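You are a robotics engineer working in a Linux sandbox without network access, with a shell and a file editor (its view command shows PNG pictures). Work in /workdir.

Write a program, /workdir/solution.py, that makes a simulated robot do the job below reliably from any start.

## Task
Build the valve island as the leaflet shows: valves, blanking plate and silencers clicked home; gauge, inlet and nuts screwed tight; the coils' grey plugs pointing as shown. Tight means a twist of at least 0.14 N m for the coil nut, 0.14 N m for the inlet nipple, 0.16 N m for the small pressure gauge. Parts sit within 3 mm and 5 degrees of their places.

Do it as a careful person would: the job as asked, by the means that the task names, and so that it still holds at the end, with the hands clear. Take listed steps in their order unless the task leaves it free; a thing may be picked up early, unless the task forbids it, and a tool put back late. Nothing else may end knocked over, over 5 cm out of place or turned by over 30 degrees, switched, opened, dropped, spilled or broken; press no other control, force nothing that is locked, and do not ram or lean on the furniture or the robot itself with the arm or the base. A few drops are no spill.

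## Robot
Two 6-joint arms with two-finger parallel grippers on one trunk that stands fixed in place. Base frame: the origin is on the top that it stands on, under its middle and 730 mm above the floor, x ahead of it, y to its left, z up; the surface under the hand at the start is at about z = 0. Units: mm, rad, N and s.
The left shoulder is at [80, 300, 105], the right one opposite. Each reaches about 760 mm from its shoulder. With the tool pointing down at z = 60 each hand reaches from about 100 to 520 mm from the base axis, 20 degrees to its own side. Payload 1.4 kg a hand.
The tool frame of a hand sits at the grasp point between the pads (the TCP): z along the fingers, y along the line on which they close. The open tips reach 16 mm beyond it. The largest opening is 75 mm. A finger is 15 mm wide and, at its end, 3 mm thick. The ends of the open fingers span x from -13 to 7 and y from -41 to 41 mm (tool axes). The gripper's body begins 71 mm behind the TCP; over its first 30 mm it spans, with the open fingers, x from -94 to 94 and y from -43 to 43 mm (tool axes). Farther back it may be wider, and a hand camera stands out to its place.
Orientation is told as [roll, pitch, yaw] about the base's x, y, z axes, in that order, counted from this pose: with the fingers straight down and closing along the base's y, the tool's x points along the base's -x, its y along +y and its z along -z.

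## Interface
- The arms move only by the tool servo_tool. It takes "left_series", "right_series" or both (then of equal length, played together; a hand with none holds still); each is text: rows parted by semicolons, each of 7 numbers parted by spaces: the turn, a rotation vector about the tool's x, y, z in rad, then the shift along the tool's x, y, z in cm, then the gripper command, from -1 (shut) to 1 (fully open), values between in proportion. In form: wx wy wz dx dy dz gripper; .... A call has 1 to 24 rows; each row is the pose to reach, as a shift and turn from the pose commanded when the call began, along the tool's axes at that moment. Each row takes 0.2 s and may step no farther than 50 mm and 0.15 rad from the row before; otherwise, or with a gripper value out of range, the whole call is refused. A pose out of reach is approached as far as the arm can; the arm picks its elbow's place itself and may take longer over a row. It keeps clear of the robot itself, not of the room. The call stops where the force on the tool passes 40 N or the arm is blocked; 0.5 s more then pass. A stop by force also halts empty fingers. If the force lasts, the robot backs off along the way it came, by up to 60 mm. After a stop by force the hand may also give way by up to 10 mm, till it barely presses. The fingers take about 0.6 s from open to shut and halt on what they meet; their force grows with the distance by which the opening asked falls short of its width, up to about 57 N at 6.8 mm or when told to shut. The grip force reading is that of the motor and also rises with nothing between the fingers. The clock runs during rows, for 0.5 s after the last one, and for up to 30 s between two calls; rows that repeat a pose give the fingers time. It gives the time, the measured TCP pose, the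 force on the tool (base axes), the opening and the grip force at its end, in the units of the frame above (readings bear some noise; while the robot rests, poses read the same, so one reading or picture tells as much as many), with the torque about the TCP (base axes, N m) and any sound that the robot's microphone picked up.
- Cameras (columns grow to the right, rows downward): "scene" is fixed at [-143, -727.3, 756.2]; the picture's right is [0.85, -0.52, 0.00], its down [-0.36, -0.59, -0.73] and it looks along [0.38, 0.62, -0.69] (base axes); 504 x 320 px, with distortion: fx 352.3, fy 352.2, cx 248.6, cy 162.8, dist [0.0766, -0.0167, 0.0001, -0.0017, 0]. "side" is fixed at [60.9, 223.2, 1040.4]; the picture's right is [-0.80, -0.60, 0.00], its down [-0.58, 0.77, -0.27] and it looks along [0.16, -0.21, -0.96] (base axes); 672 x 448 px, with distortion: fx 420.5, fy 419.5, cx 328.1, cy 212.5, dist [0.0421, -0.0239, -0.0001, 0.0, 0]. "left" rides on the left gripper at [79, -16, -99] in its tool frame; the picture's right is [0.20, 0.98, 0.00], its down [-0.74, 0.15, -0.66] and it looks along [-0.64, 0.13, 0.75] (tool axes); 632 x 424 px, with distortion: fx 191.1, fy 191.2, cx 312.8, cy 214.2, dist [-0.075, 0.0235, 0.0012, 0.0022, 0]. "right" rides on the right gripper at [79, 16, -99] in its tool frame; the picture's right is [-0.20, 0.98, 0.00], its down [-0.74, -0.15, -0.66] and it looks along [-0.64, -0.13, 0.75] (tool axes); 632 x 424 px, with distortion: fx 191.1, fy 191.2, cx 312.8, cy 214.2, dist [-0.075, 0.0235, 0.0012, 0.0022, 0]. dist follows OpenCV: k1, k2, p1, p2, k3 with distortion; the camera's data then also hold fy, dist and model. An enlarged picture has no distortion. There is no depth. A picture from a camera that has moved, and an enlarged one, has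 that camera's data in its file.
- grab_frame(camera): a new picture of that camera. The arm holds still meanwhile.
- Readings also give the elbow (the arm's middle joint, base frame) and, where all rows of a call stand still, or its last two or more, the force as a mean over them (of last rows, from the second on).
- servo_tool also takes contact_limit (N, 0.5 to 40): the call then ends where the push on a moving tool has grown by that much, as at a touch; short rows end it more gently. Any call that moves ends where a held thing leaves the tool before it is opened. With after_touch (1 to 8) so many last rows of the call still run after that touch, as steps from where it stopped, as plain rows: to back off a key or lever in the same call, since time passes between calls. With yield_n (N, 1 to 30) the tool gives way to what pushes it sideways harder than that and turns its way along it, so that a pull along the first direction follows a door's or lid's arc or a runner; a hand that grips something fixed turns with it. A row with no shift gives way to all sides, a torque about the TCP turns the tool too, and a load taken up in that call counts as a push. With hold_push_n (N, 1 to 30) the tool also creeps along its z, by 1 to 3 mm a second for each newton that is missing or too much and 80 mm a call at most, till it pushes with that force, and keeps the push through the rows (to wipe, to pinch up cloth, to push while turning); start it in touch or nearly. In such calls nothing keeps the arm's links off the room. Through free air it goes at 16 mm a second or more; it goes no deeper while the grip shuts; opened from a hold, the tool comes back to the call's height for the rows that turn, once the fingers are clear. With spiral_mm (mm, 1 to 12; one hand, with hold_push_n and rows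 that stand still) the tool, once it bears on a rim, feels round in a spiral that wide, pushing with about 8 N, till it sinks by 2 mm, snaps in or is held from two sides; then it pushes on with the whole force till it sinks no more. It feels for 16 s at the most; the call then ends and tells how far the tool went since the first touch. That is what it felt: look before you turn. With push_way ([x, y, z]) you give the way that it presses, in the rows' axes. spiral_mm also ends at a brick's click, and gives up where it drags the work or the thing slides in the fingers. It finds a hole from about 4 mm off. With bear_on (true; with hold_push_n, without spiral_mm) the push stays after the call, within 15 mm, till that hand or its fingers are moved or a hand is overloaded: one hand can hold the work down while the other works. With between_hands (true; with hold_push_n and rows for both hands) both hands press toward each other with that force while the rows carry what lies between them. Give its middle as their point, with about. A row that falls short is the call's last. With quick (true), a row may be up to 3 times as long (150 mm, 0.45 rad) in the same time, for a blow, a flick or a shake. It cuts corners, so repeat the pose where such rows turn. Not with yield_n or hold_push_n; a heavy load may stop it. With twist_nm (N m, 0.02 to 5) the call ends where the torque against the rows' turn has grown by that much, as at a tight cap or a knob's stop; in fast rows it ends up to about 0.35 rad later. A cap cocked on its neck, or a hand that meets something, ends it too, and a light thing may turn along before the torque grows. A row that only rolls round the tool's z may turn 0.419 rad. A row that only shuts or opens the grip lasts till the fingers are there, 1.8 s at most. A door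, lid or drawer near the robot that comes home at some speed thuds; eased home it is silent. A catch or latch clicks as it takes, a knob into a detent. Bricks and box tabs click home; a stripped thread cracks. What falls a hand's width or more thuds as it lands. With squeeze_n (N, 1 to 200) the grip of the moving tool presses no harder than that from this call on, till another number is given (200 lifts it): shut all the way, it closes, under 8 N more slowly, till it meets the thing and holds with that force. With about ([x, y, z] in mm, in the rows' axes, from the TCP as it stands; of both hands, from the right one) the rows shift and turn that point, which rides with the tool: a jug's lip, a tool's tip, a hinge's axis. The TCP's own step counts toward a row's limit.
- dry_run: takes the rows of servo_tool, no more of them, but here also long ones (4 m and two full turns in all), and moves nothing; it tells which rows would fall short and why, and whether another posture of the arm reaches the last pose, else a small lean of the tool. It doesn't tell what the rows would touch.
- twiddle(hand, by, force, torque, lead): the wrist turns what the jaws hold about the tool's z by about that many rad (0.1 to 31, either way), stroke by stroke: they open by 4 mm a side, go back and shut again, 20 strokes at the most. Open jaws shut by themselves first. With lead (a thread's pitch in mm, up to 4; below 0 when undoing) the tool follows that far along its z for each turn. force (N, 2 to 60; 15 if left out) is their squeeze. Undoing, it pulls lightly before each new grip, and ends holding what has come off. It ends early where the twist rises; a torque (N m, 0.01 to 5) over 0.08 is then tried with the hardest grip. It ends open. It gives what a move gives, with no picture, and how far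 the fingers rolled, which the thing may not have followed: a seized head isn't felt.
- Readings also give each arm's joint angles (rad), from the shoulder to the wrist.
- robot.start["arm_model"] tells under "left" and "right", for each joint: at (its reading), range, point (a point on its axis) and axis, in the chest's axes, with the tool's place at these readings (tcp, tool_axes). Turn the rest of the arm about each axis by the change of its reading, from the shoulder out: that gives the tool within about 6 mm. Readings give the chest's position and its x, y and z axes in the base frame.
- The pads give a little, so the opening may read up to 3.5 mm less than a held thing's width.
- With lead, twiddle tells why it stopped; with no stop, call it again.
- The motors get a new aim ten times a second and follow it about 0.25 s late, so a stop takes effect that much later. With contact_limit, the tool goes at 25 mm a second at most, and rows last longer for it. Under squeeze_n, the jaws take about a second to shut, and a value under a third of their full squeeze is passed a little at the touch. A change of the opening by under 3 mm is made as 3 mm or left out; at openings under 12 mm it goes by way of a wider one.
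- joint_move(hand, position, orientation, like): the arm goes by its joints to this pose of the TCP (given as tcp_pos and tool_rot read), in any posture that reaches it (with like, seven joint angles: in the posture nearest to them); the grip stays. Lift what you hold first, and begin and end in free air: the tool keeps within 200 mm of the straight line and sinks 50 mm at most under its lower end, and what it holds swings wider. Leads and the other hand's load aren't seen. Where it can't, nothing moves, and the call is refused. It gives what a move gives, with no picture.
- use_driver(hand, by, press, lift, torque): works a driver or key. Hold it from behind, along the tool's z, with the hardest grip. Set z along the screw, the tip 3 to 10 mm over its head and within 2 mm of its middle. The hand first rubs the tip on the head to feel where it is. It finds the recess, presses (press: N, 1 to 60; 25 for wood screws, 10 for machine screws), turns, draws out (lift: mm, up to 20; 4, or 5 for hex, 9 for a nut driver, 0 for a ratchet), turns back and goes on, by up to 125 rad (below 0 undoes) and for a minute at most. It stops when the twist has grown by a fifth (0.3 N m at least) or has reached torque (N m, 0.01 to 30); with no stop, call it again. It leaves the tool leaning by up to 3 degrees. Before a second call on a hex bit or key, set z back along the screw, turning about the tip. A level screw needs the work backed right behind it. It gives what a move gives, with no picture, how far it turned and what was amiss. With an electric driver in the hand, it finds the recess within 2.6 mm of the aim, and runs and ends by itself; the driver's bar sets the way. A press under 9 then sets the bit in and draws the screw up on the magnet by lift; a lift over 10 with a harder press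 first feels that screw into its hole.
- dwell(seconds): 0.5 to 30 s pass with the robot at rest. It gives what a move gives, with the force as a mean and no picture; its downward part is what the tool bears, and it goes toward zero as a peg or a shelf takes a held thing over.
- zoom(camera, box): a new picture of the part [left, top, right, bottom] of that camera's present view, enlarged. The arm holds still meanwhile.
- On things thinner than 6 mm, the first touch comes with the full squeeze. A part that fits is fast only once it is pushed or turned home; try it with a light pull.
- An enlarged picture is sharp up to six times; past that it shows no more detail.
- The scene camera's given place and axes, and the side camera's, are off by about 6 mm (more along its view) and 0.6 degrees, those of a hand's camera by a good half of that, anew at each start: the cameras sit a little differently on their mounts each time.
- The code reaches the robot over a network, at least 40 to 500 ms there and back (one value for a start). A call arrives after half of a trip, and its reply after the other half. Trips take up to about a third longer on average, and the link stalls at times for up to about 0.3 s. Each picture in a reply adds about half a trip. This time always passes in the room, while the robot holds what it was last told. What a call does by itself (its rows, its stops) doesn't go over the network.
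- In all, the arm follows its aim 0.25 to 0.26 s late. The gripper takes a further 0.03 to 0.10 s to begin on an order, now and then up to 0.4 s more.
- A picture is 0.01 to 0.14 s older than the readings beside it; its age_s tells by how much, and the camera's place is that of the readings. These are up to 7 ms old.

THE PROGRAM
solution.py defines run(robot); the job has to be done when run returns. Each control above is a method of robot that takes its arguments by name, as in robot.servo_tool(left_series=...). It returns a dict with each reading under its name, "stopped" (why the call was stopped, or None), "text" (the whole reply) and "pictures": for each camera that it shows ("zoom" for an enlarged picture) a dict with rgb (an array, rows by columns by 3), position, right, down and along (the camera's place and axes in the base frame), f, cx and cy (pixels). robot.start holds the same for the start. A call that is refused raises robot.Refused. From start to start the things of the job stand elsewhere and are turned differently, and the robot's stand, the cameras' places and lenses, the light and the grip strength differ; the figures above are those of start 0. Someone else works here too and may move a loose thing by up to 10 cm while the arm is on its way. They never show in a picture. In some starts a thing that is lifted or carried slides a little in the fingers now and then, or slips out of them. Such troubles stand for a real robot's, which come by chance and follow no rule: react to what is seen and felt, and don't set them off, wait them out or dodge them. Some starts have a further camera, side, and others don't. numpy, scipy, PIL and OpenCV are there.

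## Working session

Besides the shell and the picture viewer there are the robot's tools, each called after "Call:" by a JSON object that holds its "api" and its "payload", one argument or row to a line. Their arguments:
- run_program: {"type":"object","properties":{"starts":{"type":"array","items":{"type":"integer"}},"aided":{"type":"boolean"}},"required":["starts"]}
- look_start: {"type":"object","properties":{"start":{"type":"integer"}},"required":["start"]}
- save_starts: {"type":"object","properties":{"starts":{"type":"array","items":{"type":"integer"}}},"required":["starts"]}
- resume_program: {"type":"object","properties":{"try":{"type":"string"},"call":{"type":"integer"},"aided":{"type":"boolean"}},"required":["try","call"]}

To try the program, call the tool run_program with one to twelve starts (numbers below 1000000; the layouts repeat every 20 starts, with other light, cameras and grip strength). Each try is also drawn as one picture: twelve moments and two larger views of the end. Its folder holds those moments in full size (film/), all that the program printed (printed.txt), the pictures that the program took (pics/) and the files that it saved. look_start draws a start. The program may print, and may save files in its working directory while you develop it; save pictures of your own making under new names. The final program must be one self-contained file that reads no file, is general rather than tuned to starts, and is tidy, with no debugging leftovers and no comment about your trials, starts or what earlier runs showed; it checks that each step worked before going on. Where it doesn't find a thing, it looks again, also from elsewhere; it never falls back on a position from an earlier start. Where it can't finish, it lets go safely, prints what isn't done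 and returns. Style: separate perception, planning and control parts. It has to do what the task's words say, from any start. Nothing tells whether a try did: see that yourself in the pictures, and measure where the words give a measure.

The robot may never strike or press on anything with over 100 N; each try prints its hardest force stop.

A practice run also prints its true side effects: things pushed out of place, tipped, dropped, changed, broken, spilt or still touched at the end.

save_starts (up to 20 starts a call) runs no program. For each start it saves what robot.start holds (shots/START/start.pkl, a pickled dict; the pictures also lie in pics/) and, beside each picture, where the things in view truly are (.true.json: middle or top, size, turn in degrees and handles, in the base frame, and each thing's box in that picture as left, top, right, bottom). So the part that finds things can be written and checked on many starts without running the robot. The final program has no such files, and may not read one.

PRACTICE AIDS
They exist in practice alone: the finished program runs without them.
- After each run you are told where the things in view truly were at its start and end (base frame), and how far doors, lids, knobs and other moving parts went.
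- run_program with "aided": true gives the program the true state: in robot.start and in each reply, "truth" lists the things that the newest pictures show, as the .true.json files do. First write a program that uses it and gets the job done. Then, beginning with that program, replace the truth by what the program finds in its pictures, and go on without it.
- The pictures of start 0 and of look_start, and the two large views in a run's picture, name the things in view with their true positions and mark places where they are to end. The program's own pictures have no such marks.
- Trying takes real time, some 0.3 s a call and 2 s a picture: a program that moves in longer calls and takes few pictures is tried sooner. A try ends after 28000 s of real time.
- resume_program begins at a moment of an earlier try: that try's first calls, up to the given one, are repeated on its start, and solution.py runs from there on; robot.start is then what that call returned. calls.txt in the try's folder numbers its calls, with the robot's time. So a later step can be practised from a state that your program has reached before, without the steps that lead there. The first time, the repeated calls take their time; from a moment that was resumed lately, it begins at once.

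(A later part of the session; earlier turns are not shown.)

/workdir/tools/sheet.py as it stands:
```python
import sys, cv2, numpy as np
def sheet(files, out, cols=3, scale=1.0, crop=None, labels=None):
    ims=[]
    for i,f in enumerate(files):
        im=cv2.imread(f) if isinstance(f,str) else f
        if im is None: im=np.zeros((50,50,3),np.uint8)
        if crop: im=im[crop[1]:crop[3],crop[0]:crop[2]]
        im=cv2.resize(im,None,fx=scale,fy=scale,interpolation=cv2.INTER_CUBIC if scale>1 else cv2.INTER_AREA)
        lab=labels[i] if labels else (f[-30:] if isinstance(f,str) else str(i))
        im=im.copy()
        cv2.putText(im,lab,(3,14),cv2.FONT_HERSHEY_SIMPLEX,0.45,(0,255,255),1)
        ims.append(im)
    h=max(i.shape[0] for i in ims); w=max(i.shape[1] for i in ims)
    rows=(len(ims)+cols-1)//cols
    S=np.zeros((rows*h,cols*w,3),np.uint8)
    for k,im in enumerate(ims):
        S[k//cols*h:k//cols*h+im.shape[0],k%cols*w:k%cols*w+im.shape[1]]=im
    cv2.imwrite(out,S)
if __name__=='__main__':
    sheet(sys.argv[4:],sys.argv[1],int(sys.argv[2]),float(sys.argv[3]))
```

Call:
{"api": "run_program", "payload": {
  "starts": [86,87,88,89,90,91]
}}

```text
start 86: the program ran to its end; ended at 2463 s after 1269 calls; force stops 0; side effects: none; picture: runs/041_start86/film.png
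truly, at the start (base frame, mm): valve manifold middle [259.0, -1.0, 20.0], turned -170.0 degrees; solenoid coil middle [321.0, 268.0, 23.0], turned -71.0 degrees; solenoid coil middle [341.0, 172.0, 23.0], turned -128.0 degrees; solenoid coil middle [434.0, 161.0, 23.0], turned 84.0 degrees; blue valve middle [270.0, 195.0, 43.0], turned -90.0 degrees; coil nut middle [206.0, -308.0, 15.0], turned 112.0 degrees; red valve middle [277.0, 388.0, 22.0], turned 90.0 degrees; coil nut middle [247.0, -207.0, 6.0], turned -162.0 degrees; green valve middle [235.0, 261.0, 22.0], turned 109.0 degrees; coil nut middle [279.0, -480.0, 15.0], turned -116.0 degrees; blanking plate middle [331.0, -234.0, 13.0], turned -98.0 degrees; silencer middle [315.0, -352.0, 17.0], turned 64.0 degrees; silencer middle [443.0, -358.0, 8.0], turned -18.0 degrees; inlet nipple middle [425.0, -276.0, 19.0], turned 65.0 degrees; small pressure gauge middle [292.0, -414.0, 27.0], turned 53.0 degrees; valve board middle [315.0, 265.0, 10.0], turned -90.0 degrees
truly, at the end (base frame, mm): valve manifold middle [226.0, 8.0, 20.0], turned 141.0 degrees; solenoid coil middle [237.0, -31.0, 76.0], turned 141.0 degrees; solenoid coil middle [269.0, -57.0, 76.0], turned 139.0 degrees; solenoid coil middle [172.0, 23.0, 76.0], turned 138.0 degrees; blue valve middle [283.0, -40.0, 66.0], turned 141.0 degrees; coil nut middle [177.0, 29.0, 96.0], turned -74.0 degrees; red valve middle [251.0, -13.0, 66.0], turned 140.0 degrees; coil nut middle [275.0, -51.0, 96.0], turned -53.0 degrees; green valve middle [186.0, 40.0, 66.0], turned 141.0 degrees; coil nut middle [242.0, -24.0, 96.0], turned 85.0 degrees; blanking plate middle [219.0, 13.0, 40.0], turned 141.0 degrees; silencer middle [144.0, 47.0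, 45.0], turned 26.0 degrees; silencer middle [171.0, 80.0, 45.0], turned 132.0 degrees; inlet nipple middle [130.0, 86.0, 45.0], turned -70.0 degrees; small pressure gauge middle [320.0, -70.0, 42.0], turned -49.0 degrees; fittings board middle [292.0, -378.0, 13.0], turned -91.0 degrees

start 87: the program ran to its end; ended at 2490 s after 1190 calls; force stops 0; side effects: none; picture: runs/041_start87/film.png
truly, at the start (base frame, mm): valve manifold middle [284.0, 45.0, 20.0], turned -13.0 degrees; solenoid coil middle [438.0, 242.0, 23.0], turned -5.0 degrees; solenoid coil middle [369.0, 482.0, 16.0], turned 76.0 degrees; solenoid coil middle [513.0, 221.0, 12.0], turned -96.0 degrees; blue valve middle [320.0, 245.0, 43.0], turned -90.0 degrees; coil nut middle [310.0, -189.0, 15.0], turned 83.0 degrees; red valve middle [260.0, 438.0, 22.0], turned 116.0 degrees; coil nut middle [310.0, -152.0, 6.0], turned 71.0 degrees; green valve middle [320.0, 315.0, 43.0], turned -90.0 degrees; coil nut middle [339.0, -320.0, 15.0], turned -94.0 degrees; blanking plate middle [331.0, -451.0, 13.0], turned -95.0 degrees; silencer middle [490.0, -306.0, 17.0], turned 177.0 degrees; silencer middle [377.0, -319.0, 17.0], turned 5.0 degrees; inlet nipple middle [386.0, -380.0, 19.0], turned 151.0 degrees; small pressure gauge middle [504.0, -425.0, 18.0], turned 41.0 degrees; fittings board middle [365.0, -305.0, 13.0], turned -90.0 degrees
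truly, at the end (base frame, mm): valve manifold middle [254.0, -8.0, 20.0], turned -31.0 degrees; solenoid coil middle [200.0, 49.0, 76.0], turned -31.0 degrees; solenoid coil middle [236.0, 28.0, 76.0], turned -30.0 degrees; solenoid coil middle [308.0, -16.0, 76.0], turned -30.0 degrees; blue valve middle [189.0, 30.0, 66.0], turned -31.0 degrees; coil nut middle [196.0, 42.0, 96.0], turned -123.0 degrees; red valve middle [225.0, 9.0, 66.0], turned -31.0 degrees; coil nut middle [305.0, -22.0, 96.0], turned -146.0 degrees; green valve middle [297.0, -34.0, 66.0], turned -31.0 degrees; coil nut middle [232.0, 21.0, 96.0], turned -85.0 degrees; blanking plate middle [261.0, -13.0, 40.0], turned 149.0 degrees; silencer middle [340.0, -35.0, 45.0], turned -72.0 degrees; silencer middle [319.0, -71.0, 45.0], turned -50.0 degrees; inlet nipple middle [360.0, -71.0, 45.0], turned -61.0 degrees; small pressure gauge middle [149.0, 54.0, 42.0], turned -47.0 degrees; fittings board middle [365.0, -305.0, 13.0], turned -90.0 degrees

start 88: the program ran to its end; ended at 2113 s after 1100 calls; force stops 0; side effects: none; picture: runs/041_start88/film.png
truly, at the start (base frame, mm): valve manifold middle [334.0, -33.0, 20.0], turned -3.0 degrees; solenoid coil middle [464.0, 408.0, 23.0], turned -125.0 degrees; solenoid coil middle [348.0, 414.0, 23.0], turned -45.0 degrees; solenoid coil middle [394.0, 228.0, 23.0], turned -175.0 degrees; blue valve middle [296.0, 195.0, 22.0], turned -139.0 degrees; coil nut middle [326.0, -176.0, 11.0], turned 149.0 degrees; red valve middle [259.0, 383.0, 22.0], turned 148.0 degrees; coil nut middle [272.0, -272.0, 15.0], turned 1.0 degrees; green valve middle [290.0, 288.0, 22.0], turned 128.0 degrees; coil nut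 middle [365.0, -297.0, 15.0], turned -112.0 degrees; blanking plate middle [356.0, -423.0, 17.0], turned -161.0 degrees; silencer middle [445.0, -292.0, 17.0], turned 174.0 degrees; silencer middle [541.0, -418.0, 8.0], turned -20.0 degrees; inlet nipple middle [503.0, -232.0, 10.0], turned -157.0 degrees; small pressure gauge middle [473.0, -191.0, 27.0], turned -6.0 degrees; valve board middle [367.0, 299.0, 10.0], turned -88.0 degrees
truly, at the end (base frame, mm): valve manifold middle [225.0, -28.0, 20.0], turned -44.0 degrees; solenoid coil middle [277.0, -49.0, 76.0], turned -44.0 degrees; solenoid coil middle [187.0, 40.0, 76.0], turned -44.0 degrees; solenoid coil middle [217.0, 10.0, 76.0], turned -44.0 degrees; blue valve middle [172.0, 24.0, 66.0], turned -44.0 degrees; coil nut middle [272.0, -54.0, 96.0], turned 174.0 degrees; red valve middle [202.0, -5.0, 66.0], turned -45.0 degrees; coil nut middle [181.0, 34.0, 96.0], turned 111.0 degrees; green valve middle [262.0, -64.0, 66.0], turned -45.0 degrees; coil nut middle [211.0, 5.0, 96.0], turned 9.0 degrees; blanking plate middle [232.0, -35.0, 40.0], turned 136.0 degrees; silencer middle [274.0, -105.0, 45.0], turned -78.0 degrees; silencer middle [303.0, -75.0, 45.0], turned -5.0 degrees; inlet nipple middle [314.0, -115.0, 45.0], turned -15.0 degrees; valve board middle [367.0, 299.0, 10.0], turned -88.0 degrees; fittings board middle [359.0, -306.0, 13.0], turned -87.0 degrees

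start 89: the program ran to its end; ended at 2092 s after 1084 calls; force stops 0; side effects: none; picture: runs/041_start89/film.png
truly, at the start (base frame, mm): valve manifold middle [303.0, 49.0, 20.0], turned 1.0 degrees; solenoid coil middle [378.0, 336.0, 23.0], turned 41.0 degrees; solenoid coil middle [501.0, 419.0, 16.0], turned -95.0 degrees; solenoid coil middle [458.0, 233.0, 23.0], turned -121.0 degrees; blue valve middle [276.0, 246.0, 22.0], turned 129.0 degrees; coil nut middle [258.0, -241.0, 15.0], turned -82.0 degrees; red valve middle [282.0, 407.0, 22.0], turned 9.0 degrees; coil nut middle [327.0, -173.0, 11.0], turned -27.0 degrees; green valve middle [311.0, 312.0, 43.0], turned -88.0 degrees; coil nut middle [490.0, -407.0, 15.0], turned 67.0 degrees; blanking plate middle [329.0, -356.0, 17.0], turned -91.0 degrees; silencer middle [509.0, -293.0, 8.0], turned 14.0 degrees; silencer middle [417.0, -195.0, 17.0], turned -116.0 degrees; inlet nipple middle [377.0, -211.0, 19.0], turned 83.0 degrees; small pressure gauge middle [387.0, -342.0, 24.0], turned 18.0 degrees; valve board middle [356.0, 314.0, 10.0], turned -88.0 degrees
truly, at the end (base frame, mm): valve manifold middle [249.0, -11.0, 20.0], turned -35.0 degrees; solenoid coil middle [199.0, 50.0, 76.0], turned -33.0 degrees; solenoid coil middle [303.0, -22.0, 76.0], turned -33.0 degrees; solenoid coil middle [234.0, 26.0, 76.0], turned -34.0 degrees; blue valve middle [187.0, 32.0, 66.0], turned -35.0 degrees; coil nut middle [195.0, 43.0, 96.0], turned 41.0 degrees; red valve middle [222.0, 8.0, 66.0], turned -34.0 degrees; coil nut middle [298.0, -28.0, 96.0], turned -47.0 degrees; green valve middle [290.0, -40.0, 66.0], turned -36.0 degrees; coil nut middle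 [229.0, 19.0, 96.0], turned 96.0 degrees; blanking plate middle [256.0, -16.0, 40.0], turned -35.0 degrees; silencer middle [309.0, -78.0, 45.0], turned -180.0 degrees; silencer middle [333.0, -44.0, 45.0], turned 44.0 degrees; inlet nipple middle [350.0, -81.0, 45.0], turned -108.0 degrees; small pressure gauge middle [148.0, 59.0, 42.0], turned 157.0 degrees; valve board middle [356.0, 314.0, 10.0], turned -88.0 degrees

start 90: the program ran to its end; ended at 2267 s after 1046 calls; force stops 0; side effects: none; picture: runs/041_start90/film.png
truly, at the start (base frame, mm): valve manifold middle [232.0, 6.0, 20.0], turned 139.0 degrees; solenoid coil middle [404.0, 426.0, 23.0], turned -50.0 degrees; solenoid coil middle [361.0, 363.0, 23.0], turned -162.0 degrees; solenoid coil middle [443.0, 278.0, 23.0], turned 3.0 degrees; blue valve middle [247.0, 237.0, 22.0], turned 166.0 degrees; coil nut middle [252.0, -191.0, 10.0], turned -171.0 degrees; red valve middle [205.0, 434.0, 22.0], turned 90.0 degrees; coil nut middle [211.0, -161.0, 6.0], turned -68.0 degrees; green valve middle [273.0, 310.0, 43.0], turned -90.0 degrees; coil nut middle [339.0, -393.0, 15.0], turned -5.0 degrees; blanking plate middle [443.0, -260.0, 17.0], turned -124.0 degrees; silencer middle [450.0, -414.0, 17.0], turned 82.0 degrees; silencer middle [422.0, -208.0, 17.0], turned 172.0 degrees; inlet nipple middle [338.0, -235.0, 19.0], turned -5.0 degrees; small pressure gauge middle [286.0, -390.0, 27.0], turned 174.0 degrees; valve board middle [318.0, 310.0, 10.0], turned -90.0 degrees
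truly, at the end (base frame, mm): valve manifold middle [236.0, 21.0, 20.0], turned 144.0 degrees; solenoid coil middle [249.0, -16.0, 76.0], turned 144.0 degrees; solenoid coil middle [283.0, -41.0, 76.0], turned 143.0 degrees; solenoid coil middle [181.0, 34.0, 76.0], turned 144.0 degrees; blue valve middle [296.0, -23.0, 66.0], turned 144.0 degrees; coil nut middle [186.0, 40.0, 96.0], turned -127.0 degrees; red valve middle [262.0, 2.0, 66.0], turned 144.0 degrees; coil nut middle [254.0, -9.0, 96.0], turned -78.0 degrees; green valve middle [194.0, 51.0, 66.0], turned 144.0 degrees; coil nut middle [288.0, -34.0, 96.0], turned 110.0 degrees; blanking plate middle [229.0, 27.0, 40.0], turned -36.0 degrees; silencer middle [177.0, 90.0, 45.0], turned 57.0 degrees; silencer middle [152.0, 56.0, 45.0], turned 50.0 degrees; inlet nipple middle [136.0, 94.0, 45.0], turned -67.0 degrees; small pressure gauge middle [334.0, -50.0, 42.0], turned -12.0 degrees; fittings board middle [323.0, -324.0, 13.0], turned -84.0 degrees

start 91: the program ran to its end; ended at 2268 s after 1088 calls; force stops 0; side effects: none; picture: runs/041_start91/film.png
truly, at the start (base frame, mm): valve manifold middle [370.0, -76.0, 20.0], turned -173.0 degrees; solenoid coil middle [457.0, 316.0, 23.0], turned -13.0 degrees; solenoid coil middle [467.0, 213.0, 23.0], turned 2.0 degrees; solenoid coil middle [414.0, 158.0, 23.0], turned -19.0 degrees; blue valve middle [285.0, 143.0, 23.0], turned -90.0 degrees; coil nut middle [262.0, -225.0, 6.0], turned 30.0 degrees; red valve middle [267.0, 390.0, 22.0], turned 83.0 degrees; coil nut middle [285.0, -292.0, 15.0], turned -143.0 degrees; green valve middle [295.0, 226.0, 22.0], turned 101.0 degrees; coil nut middle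 [371.0, -392.0, 15.0], turned 151.0 degrees; blanking plate middle [490.0, -290.0, 17.0], turned -88.0 degrees; silencer middle [352.0, -474.0, 17.0], turned -60.0 degrees; silencer middle [379.0, -289.0, 17.0], turned -137.0 degrees; inlet nipple middle [499.0, -353.0, 19.0], turned -33.0 degrees; small pressure gauge middle [500.0, -483.0, 27.0], turned -29.0 degrees; valve board middle [365.0, 265.0, 10.0], turned -90.0 degrees
truly, at the end (base frame, mm): valve manifold middle [218.0, 4.0, 20.0], turned 135.0 degrees; solenoid coil middle [255.0, -64.0, 76.0], turned 135.0 degrees; solenoid coil middle [166.0, 25.0, 76.0], turned 135.0 degrees; solenoid coil middle [226.0, -35.0, 76.0], turned 134.0 degrees; blue valve middle [271.0, -49.0, 66.0], turned 135.0 degrees; coil nut middle [261.0, -59.0, 96.0], turned 79.0 degrees; red valve middle [241.0, -19.0, 66.0], turned 135.0 degrees; coil nut middle [231.0, -29.0, 96.0], turned 5.0 degrees; green valve middle [182.0, 40.0, 66.0], turned 135.0 degrees; coil nut middle [172.0, 30.0, 96.0], turned -163.0 degrees; blanking plate middle [212.0, 11.0, 40.0], turned -45.0 degrees; silencer middle [171.0, 81.0, 45.0], turned 26.0 degrees; silencer middle [141.0, 52.0, 45.0], turned -6.0 degrees; inlet nipple middle [130.0, 92.0, 45.0], turned -74.0 degrees; small pressure gauge middle [304.0, -82.0, 42.0], turned -112.0 degrees; black plug middle [256.0, 429.0, 7.0], turned 90.0 degrees
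```

```bash
cd /workdir && python dev/sum.py 041
```

```text
== 041_start86 19 stagings 2 slides
 [269] inlet nipple l s: the left arm was stopped: out of reach; {refit 0.75 0.70 d9.5 <<276 left hand out of reach, approached as far as the arm can: row 3 (row 3: the arm would meet the robot's body; short by 7.>>} 
 [278] inlet nipple l s: the left arm was stopped: out of reach; {ANCHOR REFUSED refit 0.90 0.67 d1.7 <<283 left hand out of reach, approached as far as the arm can: row 1 (row 1: the arm would meet the robot's body; short by 3.>> ANCHOR REFUSED <<285 left hand out of reach, approached as far as the arm can: row 1 (row 1: the arm would meet the robot's body; short} 
 [287] inlet nipple l s: the left arm was stopped: out of reach; {refit 0.92 0.68 d0.9 <<294 left hand out of reach, approached as far as the arm can: row 2 (row 2: the arm would meet the robot's body; short by 4.>>} 
 [296] inlet nipple l s: the left arm was stopped: out of reach; {ANCHOR REFUSED refit 0.89 0.66 d0.6 <<301 left hand out of reach, approached as far as the arm can: row 3 (row 3: the arm would meet the robot's body; short by 5.>> <<303 left hand out of reach, approached as far as the arm can: row 2 (row 2: the arm would meet the robot's body; short by 14>>} 
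 [305] inlet nipple l s: the left arm was stopped: out of reach; {refit 0.92 0.69 d0.7 <<313 left hand out of reach, approached as far as the arm can: row 3 (row 3: the arm would meet the robot's body; short by 11>>} 
 [315] inlet nipple l s: {<<317 left hand out of reach, approached as far as the arm can: row 17 (row 17: the arm would meet the robot's body; short by >>} GO FAILED the left arm was stopped: out of reach left [-1.49 -0.05  2.37 -0.11 -0.39 -0.29] [-1.51 -0.04  2.38 -0.12 -0.38 -0.27] by hover; the left arm was stopped: out of reach; 
 [318] inlet nipple l s: the left arm was stopped: out of reach; {refit 0.88 0.78 d0.6 <<326 left hand out of reach, approached as far as the arm can: row 4 (row 4: the arm would meet the robot's body; short by 6.>>} 
 [328] inlet nipple l s: the left arm was stopped: out of reach; {refit 0.92 0.69 d0.8 <<334 left hand out of reach, approached as far as the arm can: row 2 (row 2: the arm would meet the robot's body; short by 5.>>} 
 [336] inlet nipple l s: the left arm was stopped: out of reach; {refit 0.89 0.79 d1.0 <<343 left hand out of reach, approached as far as the arm can: row 4 (row 4: the arm would meet the robot's body; short by 5.>>} 
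 [555] silencer l SEAT: the left arm was stopped: out of reach; {refit 0.82 0.56 d12.0 <<563 left hand out of reach, approached as far as the arm can: row 2 (row 2: the arm would meet the robot's body; short by 6.>>} 
 [565] silencer l SEAT: the left arm was stopped: out of reach; {refit 0.84 0.69 d2.3 <<572 left hand out of reach, approached as far as the arm can: row 3 (row 3: the arm would meet the robot's body; short by 11>>} 
 [574] silencer l SEAT: the left arm was stopped: out of reach; {ANCHOR REFUSED refit 0.81 0.57 d2.2 <<579 left hand out of reach, approached as far as the arm can: row 3 (row 3: the arm would meet the robot's body; short by 4.>> ANCHOR REFUSED <<581 left hand out of reach, approached as far as the arm can: row 1 (row 1: the arm would meet the robot's body; short} 
 [583] silencer l SEAT: the left arm was stopped: out of reach; {ANCHOR REFUSED refit 0.85 0.56 d1.1 <<588 left hand out of reach, approached as far as the arm can: row 2 (row 2: the arm would meet the robot's body; short by 4.>> ANCHOR REFUSED <<590 left hand out of reach, approached as far as the arm can: row 1 (row 1: the arm would meet the robot's body; short} 
 [592] silencer l SEAT: the left arm was stopped: out of reach; {refit 0.82 0.76 d1.3 <<599 left hand out of reach, approached as far as the arm can: row 4 (row 4: the arm would meet the robot's body; short by 9.>>} 
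 [601] silencer l SEAT: the left arm was stopped: out of reach; {refit 0.84 0.60 d1.2 <<606 left hand out of reach, approached as far as the arm can: row 4 (row 4: the arm would meet the robot's body; short by 5.>> ANCHOR REFUSED <<608 left hand out of reach, approached as far as the arm can: row 1 (row 1: the arm would meet the robot's body; short by 5.>> ANCHOR} 
 [610] silencer l SEAT: the left arm was stopped: out of reach; {refit 0.82 0.59 d1.2 <<616 left hand out of reach, approached as far as the arm can: row 2 (row 2: the arm would meet the robot's body; short by 5.>>} 
 [618] silencer l SEAT: the left arm was stopped: out of reach; {refit 0.81 0.60 d0.6 <<625 left hand out of reach, approached as far as the arm can: row 3 (row 3: the arm would meet the robot's body; short by 12>>} 
 [627] silencer l SEAT: the left arm was stopped: out of reach; {refit 0.80 0.62 d0.6 <<633 left hand out of reach, approached as far as the arm can: row 2 (row 2: the arm would meet the robot's body; short by 8.>>} 
 [698] silencer l SEAT: not where it was; S 
 The valve island is built. END 1269 t 1493 cpu 234 mb 451 yaws -2.4 0.3 -1.7
== 041_start87 11 stagings 1 slides
 [499] blanking plate l: not where it was; {refit 0.98 0.99 d1.9 gap57.2 (0.7 2.1 19.7) HELD 0.90 d1.0 a4 (-0.1 -0.9 8.3) (-0.7 -1.1 6.3) p8 HELD 0.90 d10.4 a4 (7.5 -1.2 -0.5) p15 HELD 0.85 d12.8 a5 (-3.1 -1.2 7.9) p21 HELD 0.86 d9.9 a4 (4.9 -1.0 1.3) p26 HELD 0.90 d9.4 a4 (-2.7 -1.1 7.5) p29 HELD 0.86 d9.1 a4 (4.6 -1.1 1.3) p31 HELD 0.85 d7.} S S 
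 [704] coil l SEAT c3 w: {refit 0.76 0.93 d2.4 gap43.2 (3.0 2.7 47.6) HELD 0.68 d0.5 a5 (-1.3 0.5 31.3) (0.2 -0.2 14.4) (0.3 -0.3 9.8) (0.1 -0.3 8.3) (0.0 -0.3 7.2) (0.5 -0.3 6.1) (-1.1 -0.1 0.1) seated 0.73 0.80 z0.1 yaw1.3} 
 [777] coil r SEAT c3 w: {refit 0.82 0.79 d4.3 gap23.4 (1.0 0.1 47.0) (1.0 -1.8 36.3) (-0.9 -0.7 36.2) <797 the right tool went since the first touch: [-0.3, 0.2, -0.1]>  FEEL (-0.2 0.2 0.7) (-0.1 0.0 0.8) seated 0.77 0.62 z0.4 yaw1.0} 
 [847] coil r SEAT c3 w: {DRIFT4.9 refit 0.80 0.89 d4.3 gap23.0 (-4.2 0.5 45.5) (1.9 -2.0 36.4) (0.3 1.2 26.0) (-0.1 1.4 8.8) (-0.0 -0.6 0.8) seated 0.75 0.77 z0.4 yaw1.0} 
 The valve island is built. END 1190 t 1611 cpu 255 mb 454 yaws 0.5 1.4 -0.0
== 041_start88 10 stagings 2 slides
 : TILT solenoid coil [464.0, 408.0, 23.0] 0 90; 
 [401] silencer l SEAT: not where it was; S 
 [693] coil l stage [38: otherwise than thought; 
 [704] coil l stage [38: the grasp doesn't suit the coil as it lies; S 
 The valve island is built. END 1100 t 1362 cpu 167 mb 461 yaws 1.1 0.9 1.2
== 041_start89 8 stagings 2 slides
 [248] inlet nipple r s: not where it was; S 
 [475] blue valve l SEA: slip; S 
 [650] coil l SEAT c4 w: not where it was; S 
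 [925] coil nut r SEAT: check coil seated 0.67 0.60 z0.5 yaw3.7 seated 0.68 0.57 z0.5 yaw3.7 gap43.6 (1.4 0.2 -0.8) seated 0.74 0.50 z-0.1 yaw1.8; check coil nut seated 0.83 0.74 z0.1 yaw-3.1 seated 0.83 0.76 z-0.0 yaw-2.9 gap19.2 LEFT 2.6:0 | 27 15 15 24 32 28 25 11 18 30 30 23 35 seated 0.78 0.64 z0.; 
 The valve island is built. END 1084 t 1343 cpu 167 mb 452 yaws 1.8 0.1 1.6
== 041_start90 8 stagings 1 slides
 : TILT solenoid coil [443.0, 278.0, 23.0] 0 180; 
 [533] blue valve l SEA: {refit 0.72 0.68 d3.3 gap24.4 (0.3 1.0 20.6) (0.7 -0.8 6.9) (-0.6 -0.6 7.0) <554 the left tool went since the first touch: [-0.2, 0.3, -0.9]>  FEEL (-0.1 -0.6 6.3) p8 (-0.2 -0.6 6.2) p15 (-0.1 -1.0 4.7) <561 heard: snap> p21 seated 0.79 0.88 z0.2 yaw-0.1} 
 [704] coil l stage [35: otherwise than thought; 
 The valve island is built. END 1046 t 1386 cpu 140 mb 455 yaws 0.4 0.4 0.7
== 041_start91 5 stagings 1 slides
 The valve island is built. END 1088 t 1426 cpu 136 mb 471 yaws -0.3 0.6 0.8
```

View /workdir/runs/041_start88/film.png

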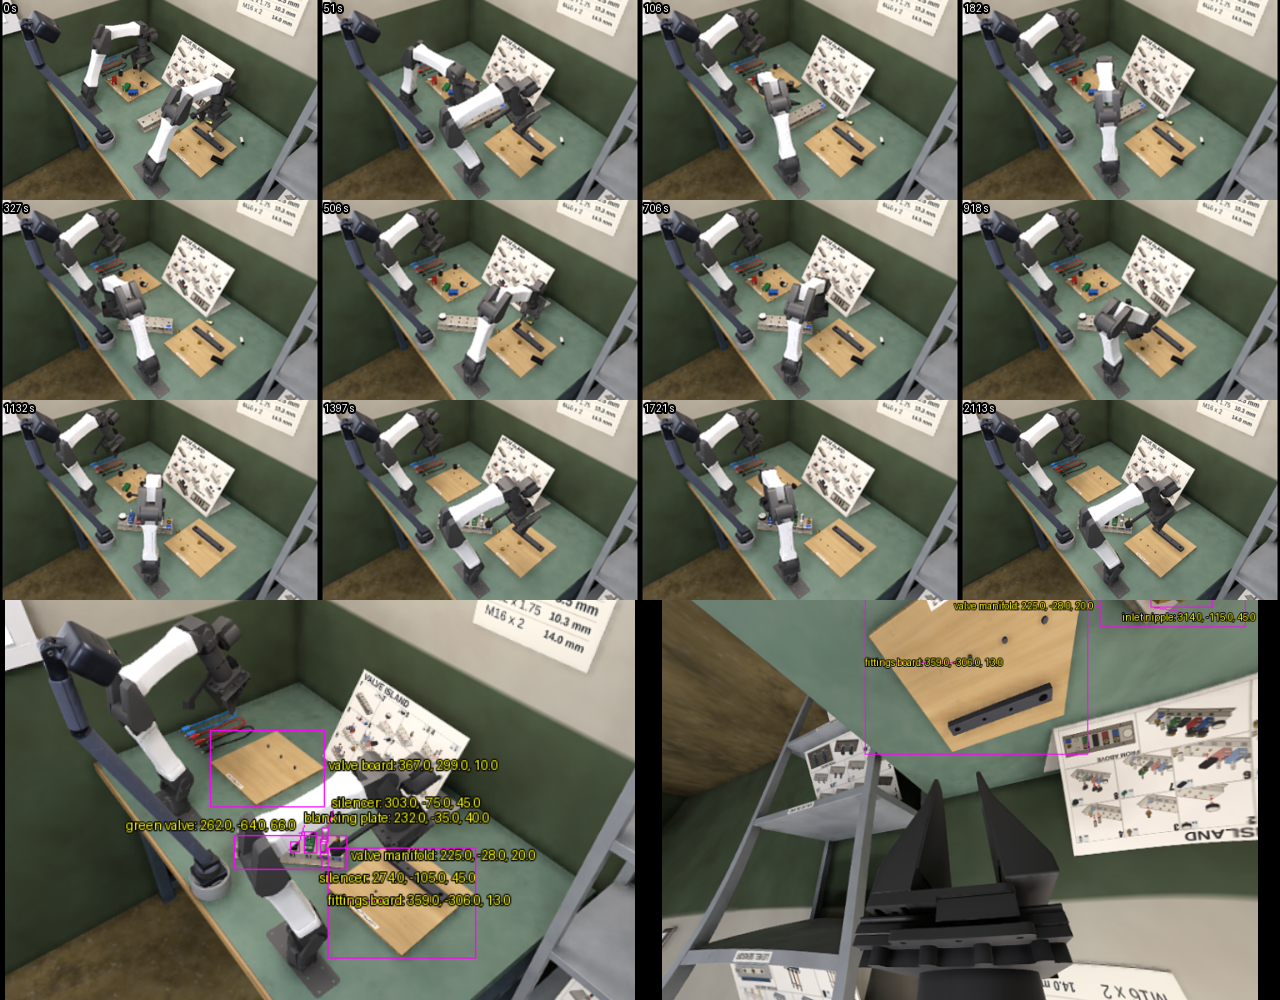

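```bash
cd /workdir && grep -E "^\[(2[4-9]|3[0-9]|5[3-9]|6[0-6])" runs/041_start86/log.txt | cut -c1-110; echo; grep -A8 "^\[499" runs/041_start87/log.txt | cut -c1-900; ls runs/041_start87/s | awk '$1>"0500" && $1<"0560"' | tr '\n' ' '; python tools/sheet.py /tmp/a.png 3 0.8 $(ls runs/041_start87/s/05[0-4]*sight* | head -9) ; python tools/sheet.py /tmp/b.png 3 0.6 $(ls runs/041_start88/s/*sight* | tail -3)
```

```text
[248 t316] inlet nipple r stage [159. -85.  10.] c16 w42 [8. 8.] [ 422. -274.   19.]
[269 t339] inlet nipple l stage [410. 360.   9.] c10 w11 [45. 45.] [150. -70.  10.]
[278 t352] inlet nipple l stage [410. 360.   9.] c10 w22 [52. 38.] [148. -78.  14.]
[287 t363] inlet nipple l stage [410. 360.   9.] c11 w11 [54. 38.] [148. -79.  15.]
[296 t376] inlet nipple l stage [410. 360.   9.] c12 w22 [53. 38.] [149. -79.  15.]
[305 t387] inlet nipple l stage [410. 360.   9.] c12 w11 [54. 38.] [149. -79.  15.]
[315 t401] inlet nipple l stage [410. 360.   9.] c15 w22 [53. 38.] [149. -79.  15.]
[318 t410] inlet nipple l stage [410. 360.   9.] c15 w20 [58. 38.] [149. -79.  15.]
[328 t424] inlet nipple l stage [410. 360.   9.] c15 w11 [54. 38.] [149. -79.  14.]
[336 t435] inlet nipple l stage [410. 360.   9.] c15 w20 [58. 38.] [149. -79.  15.]
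[345 t448] inlet nipple r stage [389. -15.  10.] c16 w42 [22. 22.] [150. -79.  14.]
[365 t469] inlet nipple l stage [410. 360.   9.] c10 w11 [45. 45.] [380.   0.  10.]
[387 t488] inlet nipple l SEAT c3 w11 [0. 0.] [410. 360.  26.]
[535 t627] silencer r stage [ 219. -107.    8.] c11 w15 [0. 0.] [ 317. -344.   16.]
[555 t641] silencer l SEAT c5 w15 [45. 45.] [190. -90.   7.]
[565 t648] silencer l SEAT c5 w15 [47. 45.] [185. -99.  13.]
[574 t654] silencer l SEAT c6 w15 [54. 38.] [187. -98.  14.]
[583 t658] silencer l SEAT c7 w15 [54. 38.] [185. -99.  13.]
[592 t663] silencer l SEAT c7 w15 [40. 52.] [186. -99.  14.]
[601 t668] silencer l SEAT c7 w15 [58. 38.] [185. -99.  14.]
[610 t673] silencer l SEAT c8 w15 [45. 45.] [185. -99.  13.]
[618 t678] silencer l SEAT c8 w15 [47. 45.] [185. -99.  14.]
[627 t687] silencer l SEAT c10 w15 [45. 45.] [184. -99.  14.]
[635 t695] silencer r stage [407. -39.   8.] c10 w15 [0. 0.] [184. -99.  14.]
[655 t710] silencer l SEAT c5 w15 [45. 45.] [390. -10.   7.]

[499 t603] blanking plate l SEAT c3 w57 [8. 8.] [360. 120.   8.]
blanking plate: the blanking plate is not where it was
    refit 0.98 0.99 d1.9 gap57.2 (0.7 2.1 19.7) HELD 0.90 d1.0 a4 (-0.1 -0.9 8.3) (-0.7 -1.1 6.3) p8 HELD 0.90 d10.4 a4 (7.5 -1.2 -0.5) p15 HELD 0.85 d12.8 a5 (-3.1 -1.2 7.9) p21 HELD 0.86 d9.9 a4 (4.9 -1.0 1.3) p26 HELD 0.90 d9.4 a4 (-2.7 -1.1 7.5) p29 HELD 0.86 d9.1 a4 (4.6 -1.1 1.3) p31 HELD 0.85 d7.3 a3 (-1.2 -1.5 6.1) seated 0.61 0.73 z-7.2 yaw0.4 seated 0.60 0.70 z-6.1 yaw0.2 gap57.6 p8 HELD 0.65 d2.0 a13 (4.0 -1.0 -3.3) p15 HELD 0.63 d11.4 a3 (3.8 -1.4 -15.5) p21 HELD 0.54 d13.0 a10 (8.4 -1.4 -27.6) p26 HELD 0.57 d14.3 a9 (-6.3 -2.9 -16.5) p29 HELD 0.53 d4.6 a1 (-0.4 -2.9 -20.3) p31 HELD 0.55 d4.2 a2 (2.5 -3.2 -24.0) seated 0.21 0.05 z0.7 yaw2.3 seated 0.21 0.07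 z2.2 yaw3.9 seated 0.81 -0.20 z-4.8 yaw0.1 seated 0.22 0.03 z1.1 yaw1.9 seated 0.22 0.07 z2.1 yaw4.0 seated 0.84 -0.22 z-5.0 yaw0.1 gap0.0
  searched [587] [[264. -14.  40.]] missing []
  searched [597] [[243. -12.  42.]] missing []
[597 t776] blanking plate l stage [290. 100.  16.] c6 w57 [7. 7.] [242. -12.  41.]
    refit 0.88 0.43 d2.1 gap57.2
[617 t806] blanking plate l stage [410.  48.  12.] c21 w57 [45. 36.] [290. 100.   8.]
    refit 0.88 0.95 d1.7 gap57.2
0504_refit.jpg 0511_sight.jpg 0514_held.jpg 0514_sight.jpg 0518_sight.jpg 0520_held.jpg 0520_sight.jpg 0522_held.jpg 0522_sight.jpg 0524_held.jpg 0524_sight.jpg 0526_held.jpg 0526_sight.jpg 0528_held.jpg 0528_sight.jpg 0530_held.jpg 0530_sight.jpg 0534_seated.jpg 0534_sight.jpg 0538_seated.jpg 0538_sight.jpg 0543_held.jpg 0543_sight.jpg 0545_held.jpg 0545_sight.jpg 0547_held.jpg 0547_sight.jpg 0549_held.jpg 0549_sight.jpg 0551_held.jpg 0551_sight.jpg 0553_held.jpg 0553_sight.jpg 0557_seated.jpg 0557_sight.jpg 0559_seated.jpg 0559_sight.jpg 
```

View /tmp/a.png

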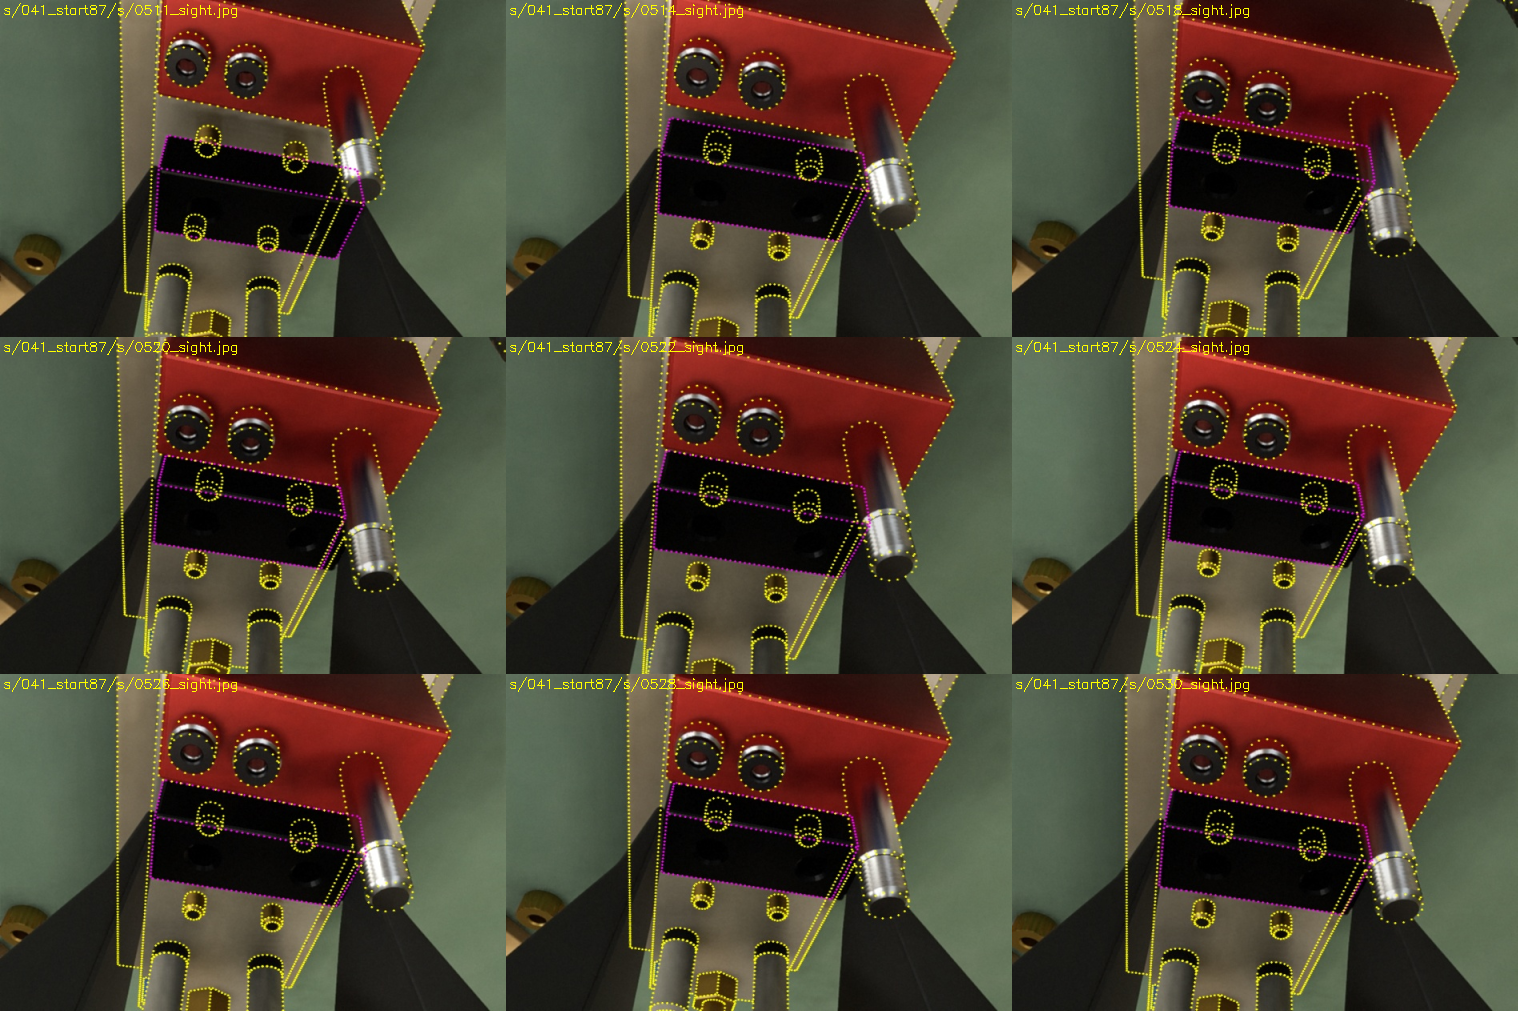

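View /tmp/b.png

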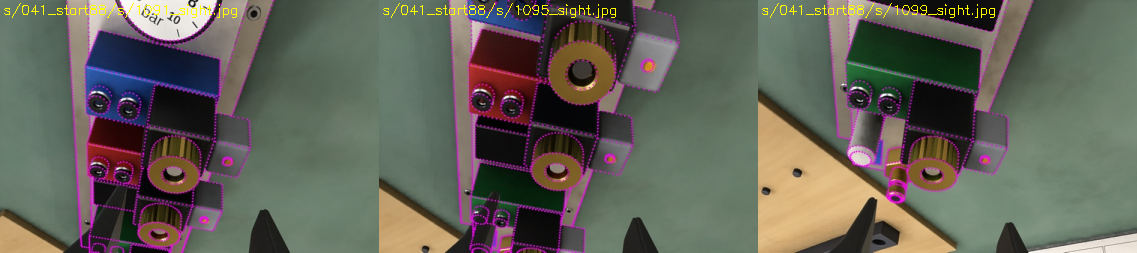

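```bash
cd /workdir && cat src/25_models.py | sed -n '1,118p' | grep -n -A6 "^PLATE\|^def valve_shape\|^COIL ="; sed -n '1,125p' src/30_pictures.py; grep -B0 -A1 "blanking" runs/041_start87/log.txt | cut -c1-120 | head -30
```

```text
55:def valve_shape(colour):
56-    fittings = [lathe(STEEL, (9, 29.8), (9, 37), at=(0, y), sides=16) for y in (-8.9, -21.9)]
57-    label = Mark(rectangle(-8, 8, 13, 22), shift(0, -28.75, 0) @ turn(X, np.pi / 2), WHITE)
58-    return Shape([prism(colour, rectangle(-12.1, 12.1, -28.75, 28.75), 0.2, 29.8),
59-                  lathe(STEEL, (8.9, 29.8), (8.9, 58), at=(0, STEM), sides=16),
60-                  lathe(STEEL, (7.3, 58), (7.3, 67), at=(0, STEM), sides=16), *fittings],
61-                 [label, *[disc(STEEL, 8.8, 0, y, 0.2, down=True) for y in (-15, 15)]])
--
65:COIL = Shape([prism(BLACK, rectangle(-11.5, 11.5, -13.45, 13.45), 0.55, 27.45),
66-              prism(GREY, rectangle(-8.65, 8.65, 13.45, 29.2), 6.55, 25.05),
67-              lathe(BRASS, (3.9, 25.05), (3.9, 26), at=(0, 22), sides=16)],
68-             [disc(STEEL, 10, 0, 0, 27.45), disc(STEEL, 10, 0, 0, 0.55, down=True)])
69:PLATE = Shape([prism(BLACK, rectangle(-12.1, 12.1, -28.7, 28.7), 0.35, 15.65)],
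70-              [disc(STEEL, 8.8, 0, y, 0.35, down=True) for y in (-15, 15)], folds=2)
71-NUT = Shape([lathe(BRASS, (20.45, 0.2), (20.45, 11.8))],
72-            [disc(STEEL, 9.6, 0, 0, 11.8), disc(STEEL, 9.6, 0, 0, 0.2, down=True)], folds=1000)
73-SILENCER = Shape([lathe(BLACK, (5.7, 0.5), (5.7, 11.7), sides=16),
74-                  lathe(BLACK, (15.3, 11.7), (15.3, 17.5)),
75-                  lathe(WHITE, (14.85, 17.5), (14.85, 47.4), (10.95, 49.5))], folds=1000)
# ======================================================================================
# Perception: pictures, and how well a model at a pose agrees with them
# ======================================================================================

# Colour clusters: material, share, then the mean and the spread of log(red / green),
# log(blue / green) and log brightness, with the table's colour brought to TABLE_COLOUR.
TABLE_COLOUR = np.array([84.0, 102.0, 83.0])
PALETTE = [
    (TABLE, 0.97, -0.18, -0.19, 4.58, 0.021, 0.025, 0.17),
    (TABLE, 0.02, -0.19, -0.20, 4.30, 0.025, 0.029, 0.26),
    (TABLE, 0.01, -0.03, -0.16, 4.05, 0.065, 0.070, 0.28),
    (WOOD, 0.95, 0.16, -0.40, 4.86, 0.023, 0.029, 0.16),
    (WOOD, 0.05, 0.18, -0.45, 4.45, 0.023, 0.036, 0.25),
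    (ALU, 0.64, 0.03, -0.13, 5.01, 0.022, 0.032, 0.20),
    (ALU, 0.19, 0.05, -0.19, 4.55, 0.029, 0.035, 0.25),
    (ALU, 0.17, -0.02, -0.06, 5.31, 0.037, 0.037, 0.14),
    (WHITE, 0.79, 0.00, -0.09, 5.13, 0.024, 0.031, 0.20),
    (WHITE, 0.12, 0.04, -0.15, 4.50, 0.036, 0.056, 0.39),
    (WHITE, 0.09, -0.05, -0.03, 5.30, 0.045, 0.036, 0.12),
    (GREY, 0.75, -0.02, -0.04, 4.75, 0.020, 0.025, 0.24),
    (GREY, 0.13, 0.04, -0.13, 4.17, 0.035, 0.050, 0.44),
    (GREY, 0.12, 0.11, -0.27, 3.82, 0.027, 0.060, 0.24),
    (BLACK, 0.37, 0.03, -0.07, 3.45, 0.033, 0.044, 0.43),
    (BLACK, 0.31, -0.01, -0.02, 4.27, 0.022, 0.029, 0.21),
    (BLACK, 0.20, 0.19, -0.37, 3.44, 0.039, 0.078, 0.52),
    (BLACK, 0.11, 0.02, -0.17, 3.05, 0.120, 0.069, 0.38),
    (BRASS, 0.46, 0.22, -0.82, 4.30, 0.040, 0.083, 0.33),
    (BRASS, 0.35, 0.38, -1.18, 3.97, 0.046, 0.119, 0.27),
    (BRASS, 0.12, 0.15, -0.64, 4.79, 0.046, 0.094, 0.31),
    (BRASS, 0.05, 0.05, -0.24, 4.77, 0.074, 0.136, 0.44),
    (BRASS, 0.02, 0.18, -0.95, 3.66, 0.095, 0.119, 0.32),
    (RED, 0.65, 1.33, -0.27, 3.63, 0.120, 0.084, 0.36),
    (RED, 0.27, 1.08, -0.18, 4.19, 0.118, 0.069, 0.36),
    (RED, 0.05, 0.72, -0.42, 3.63, 0.236, 0.113, 0.46),
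    (RED, 0.03, 1.02, -0.27, 3.07, 0.140, 0.110, 0.39),
    (BLUE, 0.43, -0.49, 0.52, 4.43, 0.111, 0.090, 0.40),
    (BLUE, 0.41, -0.61, 0.56, 4.13, 0.135, 0.079, 0.41),
    (BLUE, 0.09, -0.21, 0.29, 3.63, 0.121, 0.091, 0.63),
    (BLUE, 0.07, 0.03, -0.01, 4.13, 0.100, 0.148, 0.63),
    (GREEN, 0.35, -0.68, -0.55, 4.32, 0.100, 0.078, 0.30),
    (GREEN, 0.34, -0.90, -0.69, 3.92, 0.105, 0.074, 0.33),
    (GREEN, 0.23, -0.47, -0.83, 3.29, 0.187, 0.107, 0.38),
    (GREEN, 0.07, -0.13, -0.62, 4.03, 0.130, 0.120, 0.39),
]
ODD_COLOUR = -5.0          # log density granted to any colour in the background
RARITY = 3.5               # log of how much rarer a part's material is than table or board
EDGE_CHANCE = 0.35         # match that a model's edge finds where there is none
RANDOM = np.random.default_rng(0)


def colour_features(rgb):
    red, green, blue = np.moveaxis(np.log(np.asarray(rgb, np.float32) + 8), -1, 0)
    return np.stack([red - green, blue - green, (red + green + blue) / 3], -1)


class Palette:
    """Looks up each material's log density for a colour."""

    LOW, STEP = np.array([-1.5, -1.9, 2.0]), np.array([0.025, 0.03, 0.12])
    SIZE = (140, 100, 34)

    def __init__(self):
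        axes = [low + step * np.arange(size)
                for low, step, size in zip(self.LOW, self.STEP, self.SIZE)]
        density = np.full((STEEL + 1, *self.SIZE), 1e-9, np.float32)
        for material, share, *numbers in PALETTE:
            for part, widening in ((0.95, 1.25), (0.05, 3.0)):
                bells = [np.exp(-0.5 * ((axis - mean) / spread) ** 2) / (2.5 * spread) for
                         axis, mean, spread in zip(axes, numbers[:3], widening * np.array(numbers[3:]))]
                density[material] += part * share * np.einsum("i,j,k", *bells)
        self.density = np.log(density).reshape(STEEL + 1, -1)
        expected = self.density - np.where(np.arange(STEEL + 1) <= WOOD, 0, RARITY)[:, None]
        self.rival = np.array([np.delete(expected, material, 0).max(0).clip(ODD_COLOUR)
                               for material in range(STEEL + 1)], np.float32)

    def odds(self, codes, materials, behind):
        """From -1 to 1: how much the colours speak for the materials, against what may be behind."""
        rival = self.rival[materials, codes]
        rival = np.where(behind == TABLE, rival, np.maximum(rival, self.density[behind, codes]))
        return np.clip((self.density[materials, codes] - rival) / 3, -1, 1) * (materials != STEEL)

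    def codes(self, rgb):
        cells = np.rint((colour_features(rgb) - self.LOW) / self.STEP).astype(np.int32)
        return np.ravel_multi_index(np.moveaxis(cells, -1, 0), self.SIZE, mode="clip").astype(np.int32)


COLOURS = Palette()


def white_balance(images):
    """Channel gains that bring the commonest greenish colour, the table's, to TABLE_COLOUR."""
    pixels = np.concatenate([cv2.blur(image, (5, 5))[::5, ::5].reshape(-1, 3) for image in images])
    features, middle = colour_features(pixels), colour_features(TABLE_COLOUR)
    for reach in (0.17, 0.12, 0.08, 0.06):
        near = (norm(features[:, :2] - middle[:2]) < reach) & (features[:, 2] > 4.0)
        if not near.any():
            return np.ones(3)
        middle = np.median(features[near], 0)
    return TABLE_COLOUR / np.median(pixels[near], 0)


class Picture:
    """An undistorted picture, its camera's pose and what stands in front of the scene."""

    def __init__(self, data, camera, gains):
        self.rgb, self.camera, self.gains = data["rgb"], camera, gains
        self.focal, self.centre = data["f"], np.array([data["cx"], data["cy"]])
        self.size = np.array(self.rgb.shape[1::-1])
        self.in_front = []                                  # (shape, pose in the camera's frame)
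        self.behind = np.full(self.rgb.shape[:2], TABLE, np.uint8)

    @cached_property
    def smooth(self):
        return cv2.GaussianBlur(self.rgb.astype(np.float32), (0, 0), 0.8)

    @cached_property
    def codes(self):
        return COLOURS.codes(self.smooth * self.gains.astype(np.float32))

    @cached_property
    def open(self):
        mask = np.ones(self.rgb.shape[:2], np.uint8)
        for shape, place in self.in_front:
            for solid in shape.solids:
                self.paint(mask, carry(place, solid.corners), 0, 0.5)
[477 t584] blanking plate r stage [360. 120.  -0.] c11 w57 [37. 35.] [ 329. -453.   12.]
    refit 0.94 0.97 d2.4 gap57.6 HELD 0.92 d6.6 a5
[499 t603] blanking plate l SEAT c3 w57 [8. 8.] [360. 120.   8.]
blanking plate: the blanking plate is not where it was
    refit 0.98 0.99 d1.9 gap57.2 (0.7 2.1 19.7) HELD 0.90 d1.0 a4 (-0.1 -0.9 8.3) (-0.7 -1.1 6.3) p8 HELD 0.90 d10.4 a4 
--
[597 t776] blanking plate l stage [290. 100.  16.] c6 w57 [7. 7.] [242. -12.  41.]
    refit 0.88 0.43 d2.1 gap57.2
[617 t806] blanking plate l stage [410.  48.  12.] c21 w57 [45. 36.] [290. 100.   8.]
    refit 0.88 0.95 d1.7 gap57.2
[637 t828] blanking plate r stage [360. 120.  -0.] c11 w57 [45. 36.] [410.  40.  12.]
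    refit 0.94 0.98 d4.2 gap57.2
[658 t844] blanking plate l SEAT c3 w57 [8. 8.] [360. 120.   8.]
    refit 0.98 0.99 d1.8 gap57.2 (2.0 2.8 22.8) (1.3 -0.5 0.6) p8 (1.3 -0.6 0.1) <676 heard: snap> p15 seated 0.95 0.87 
```

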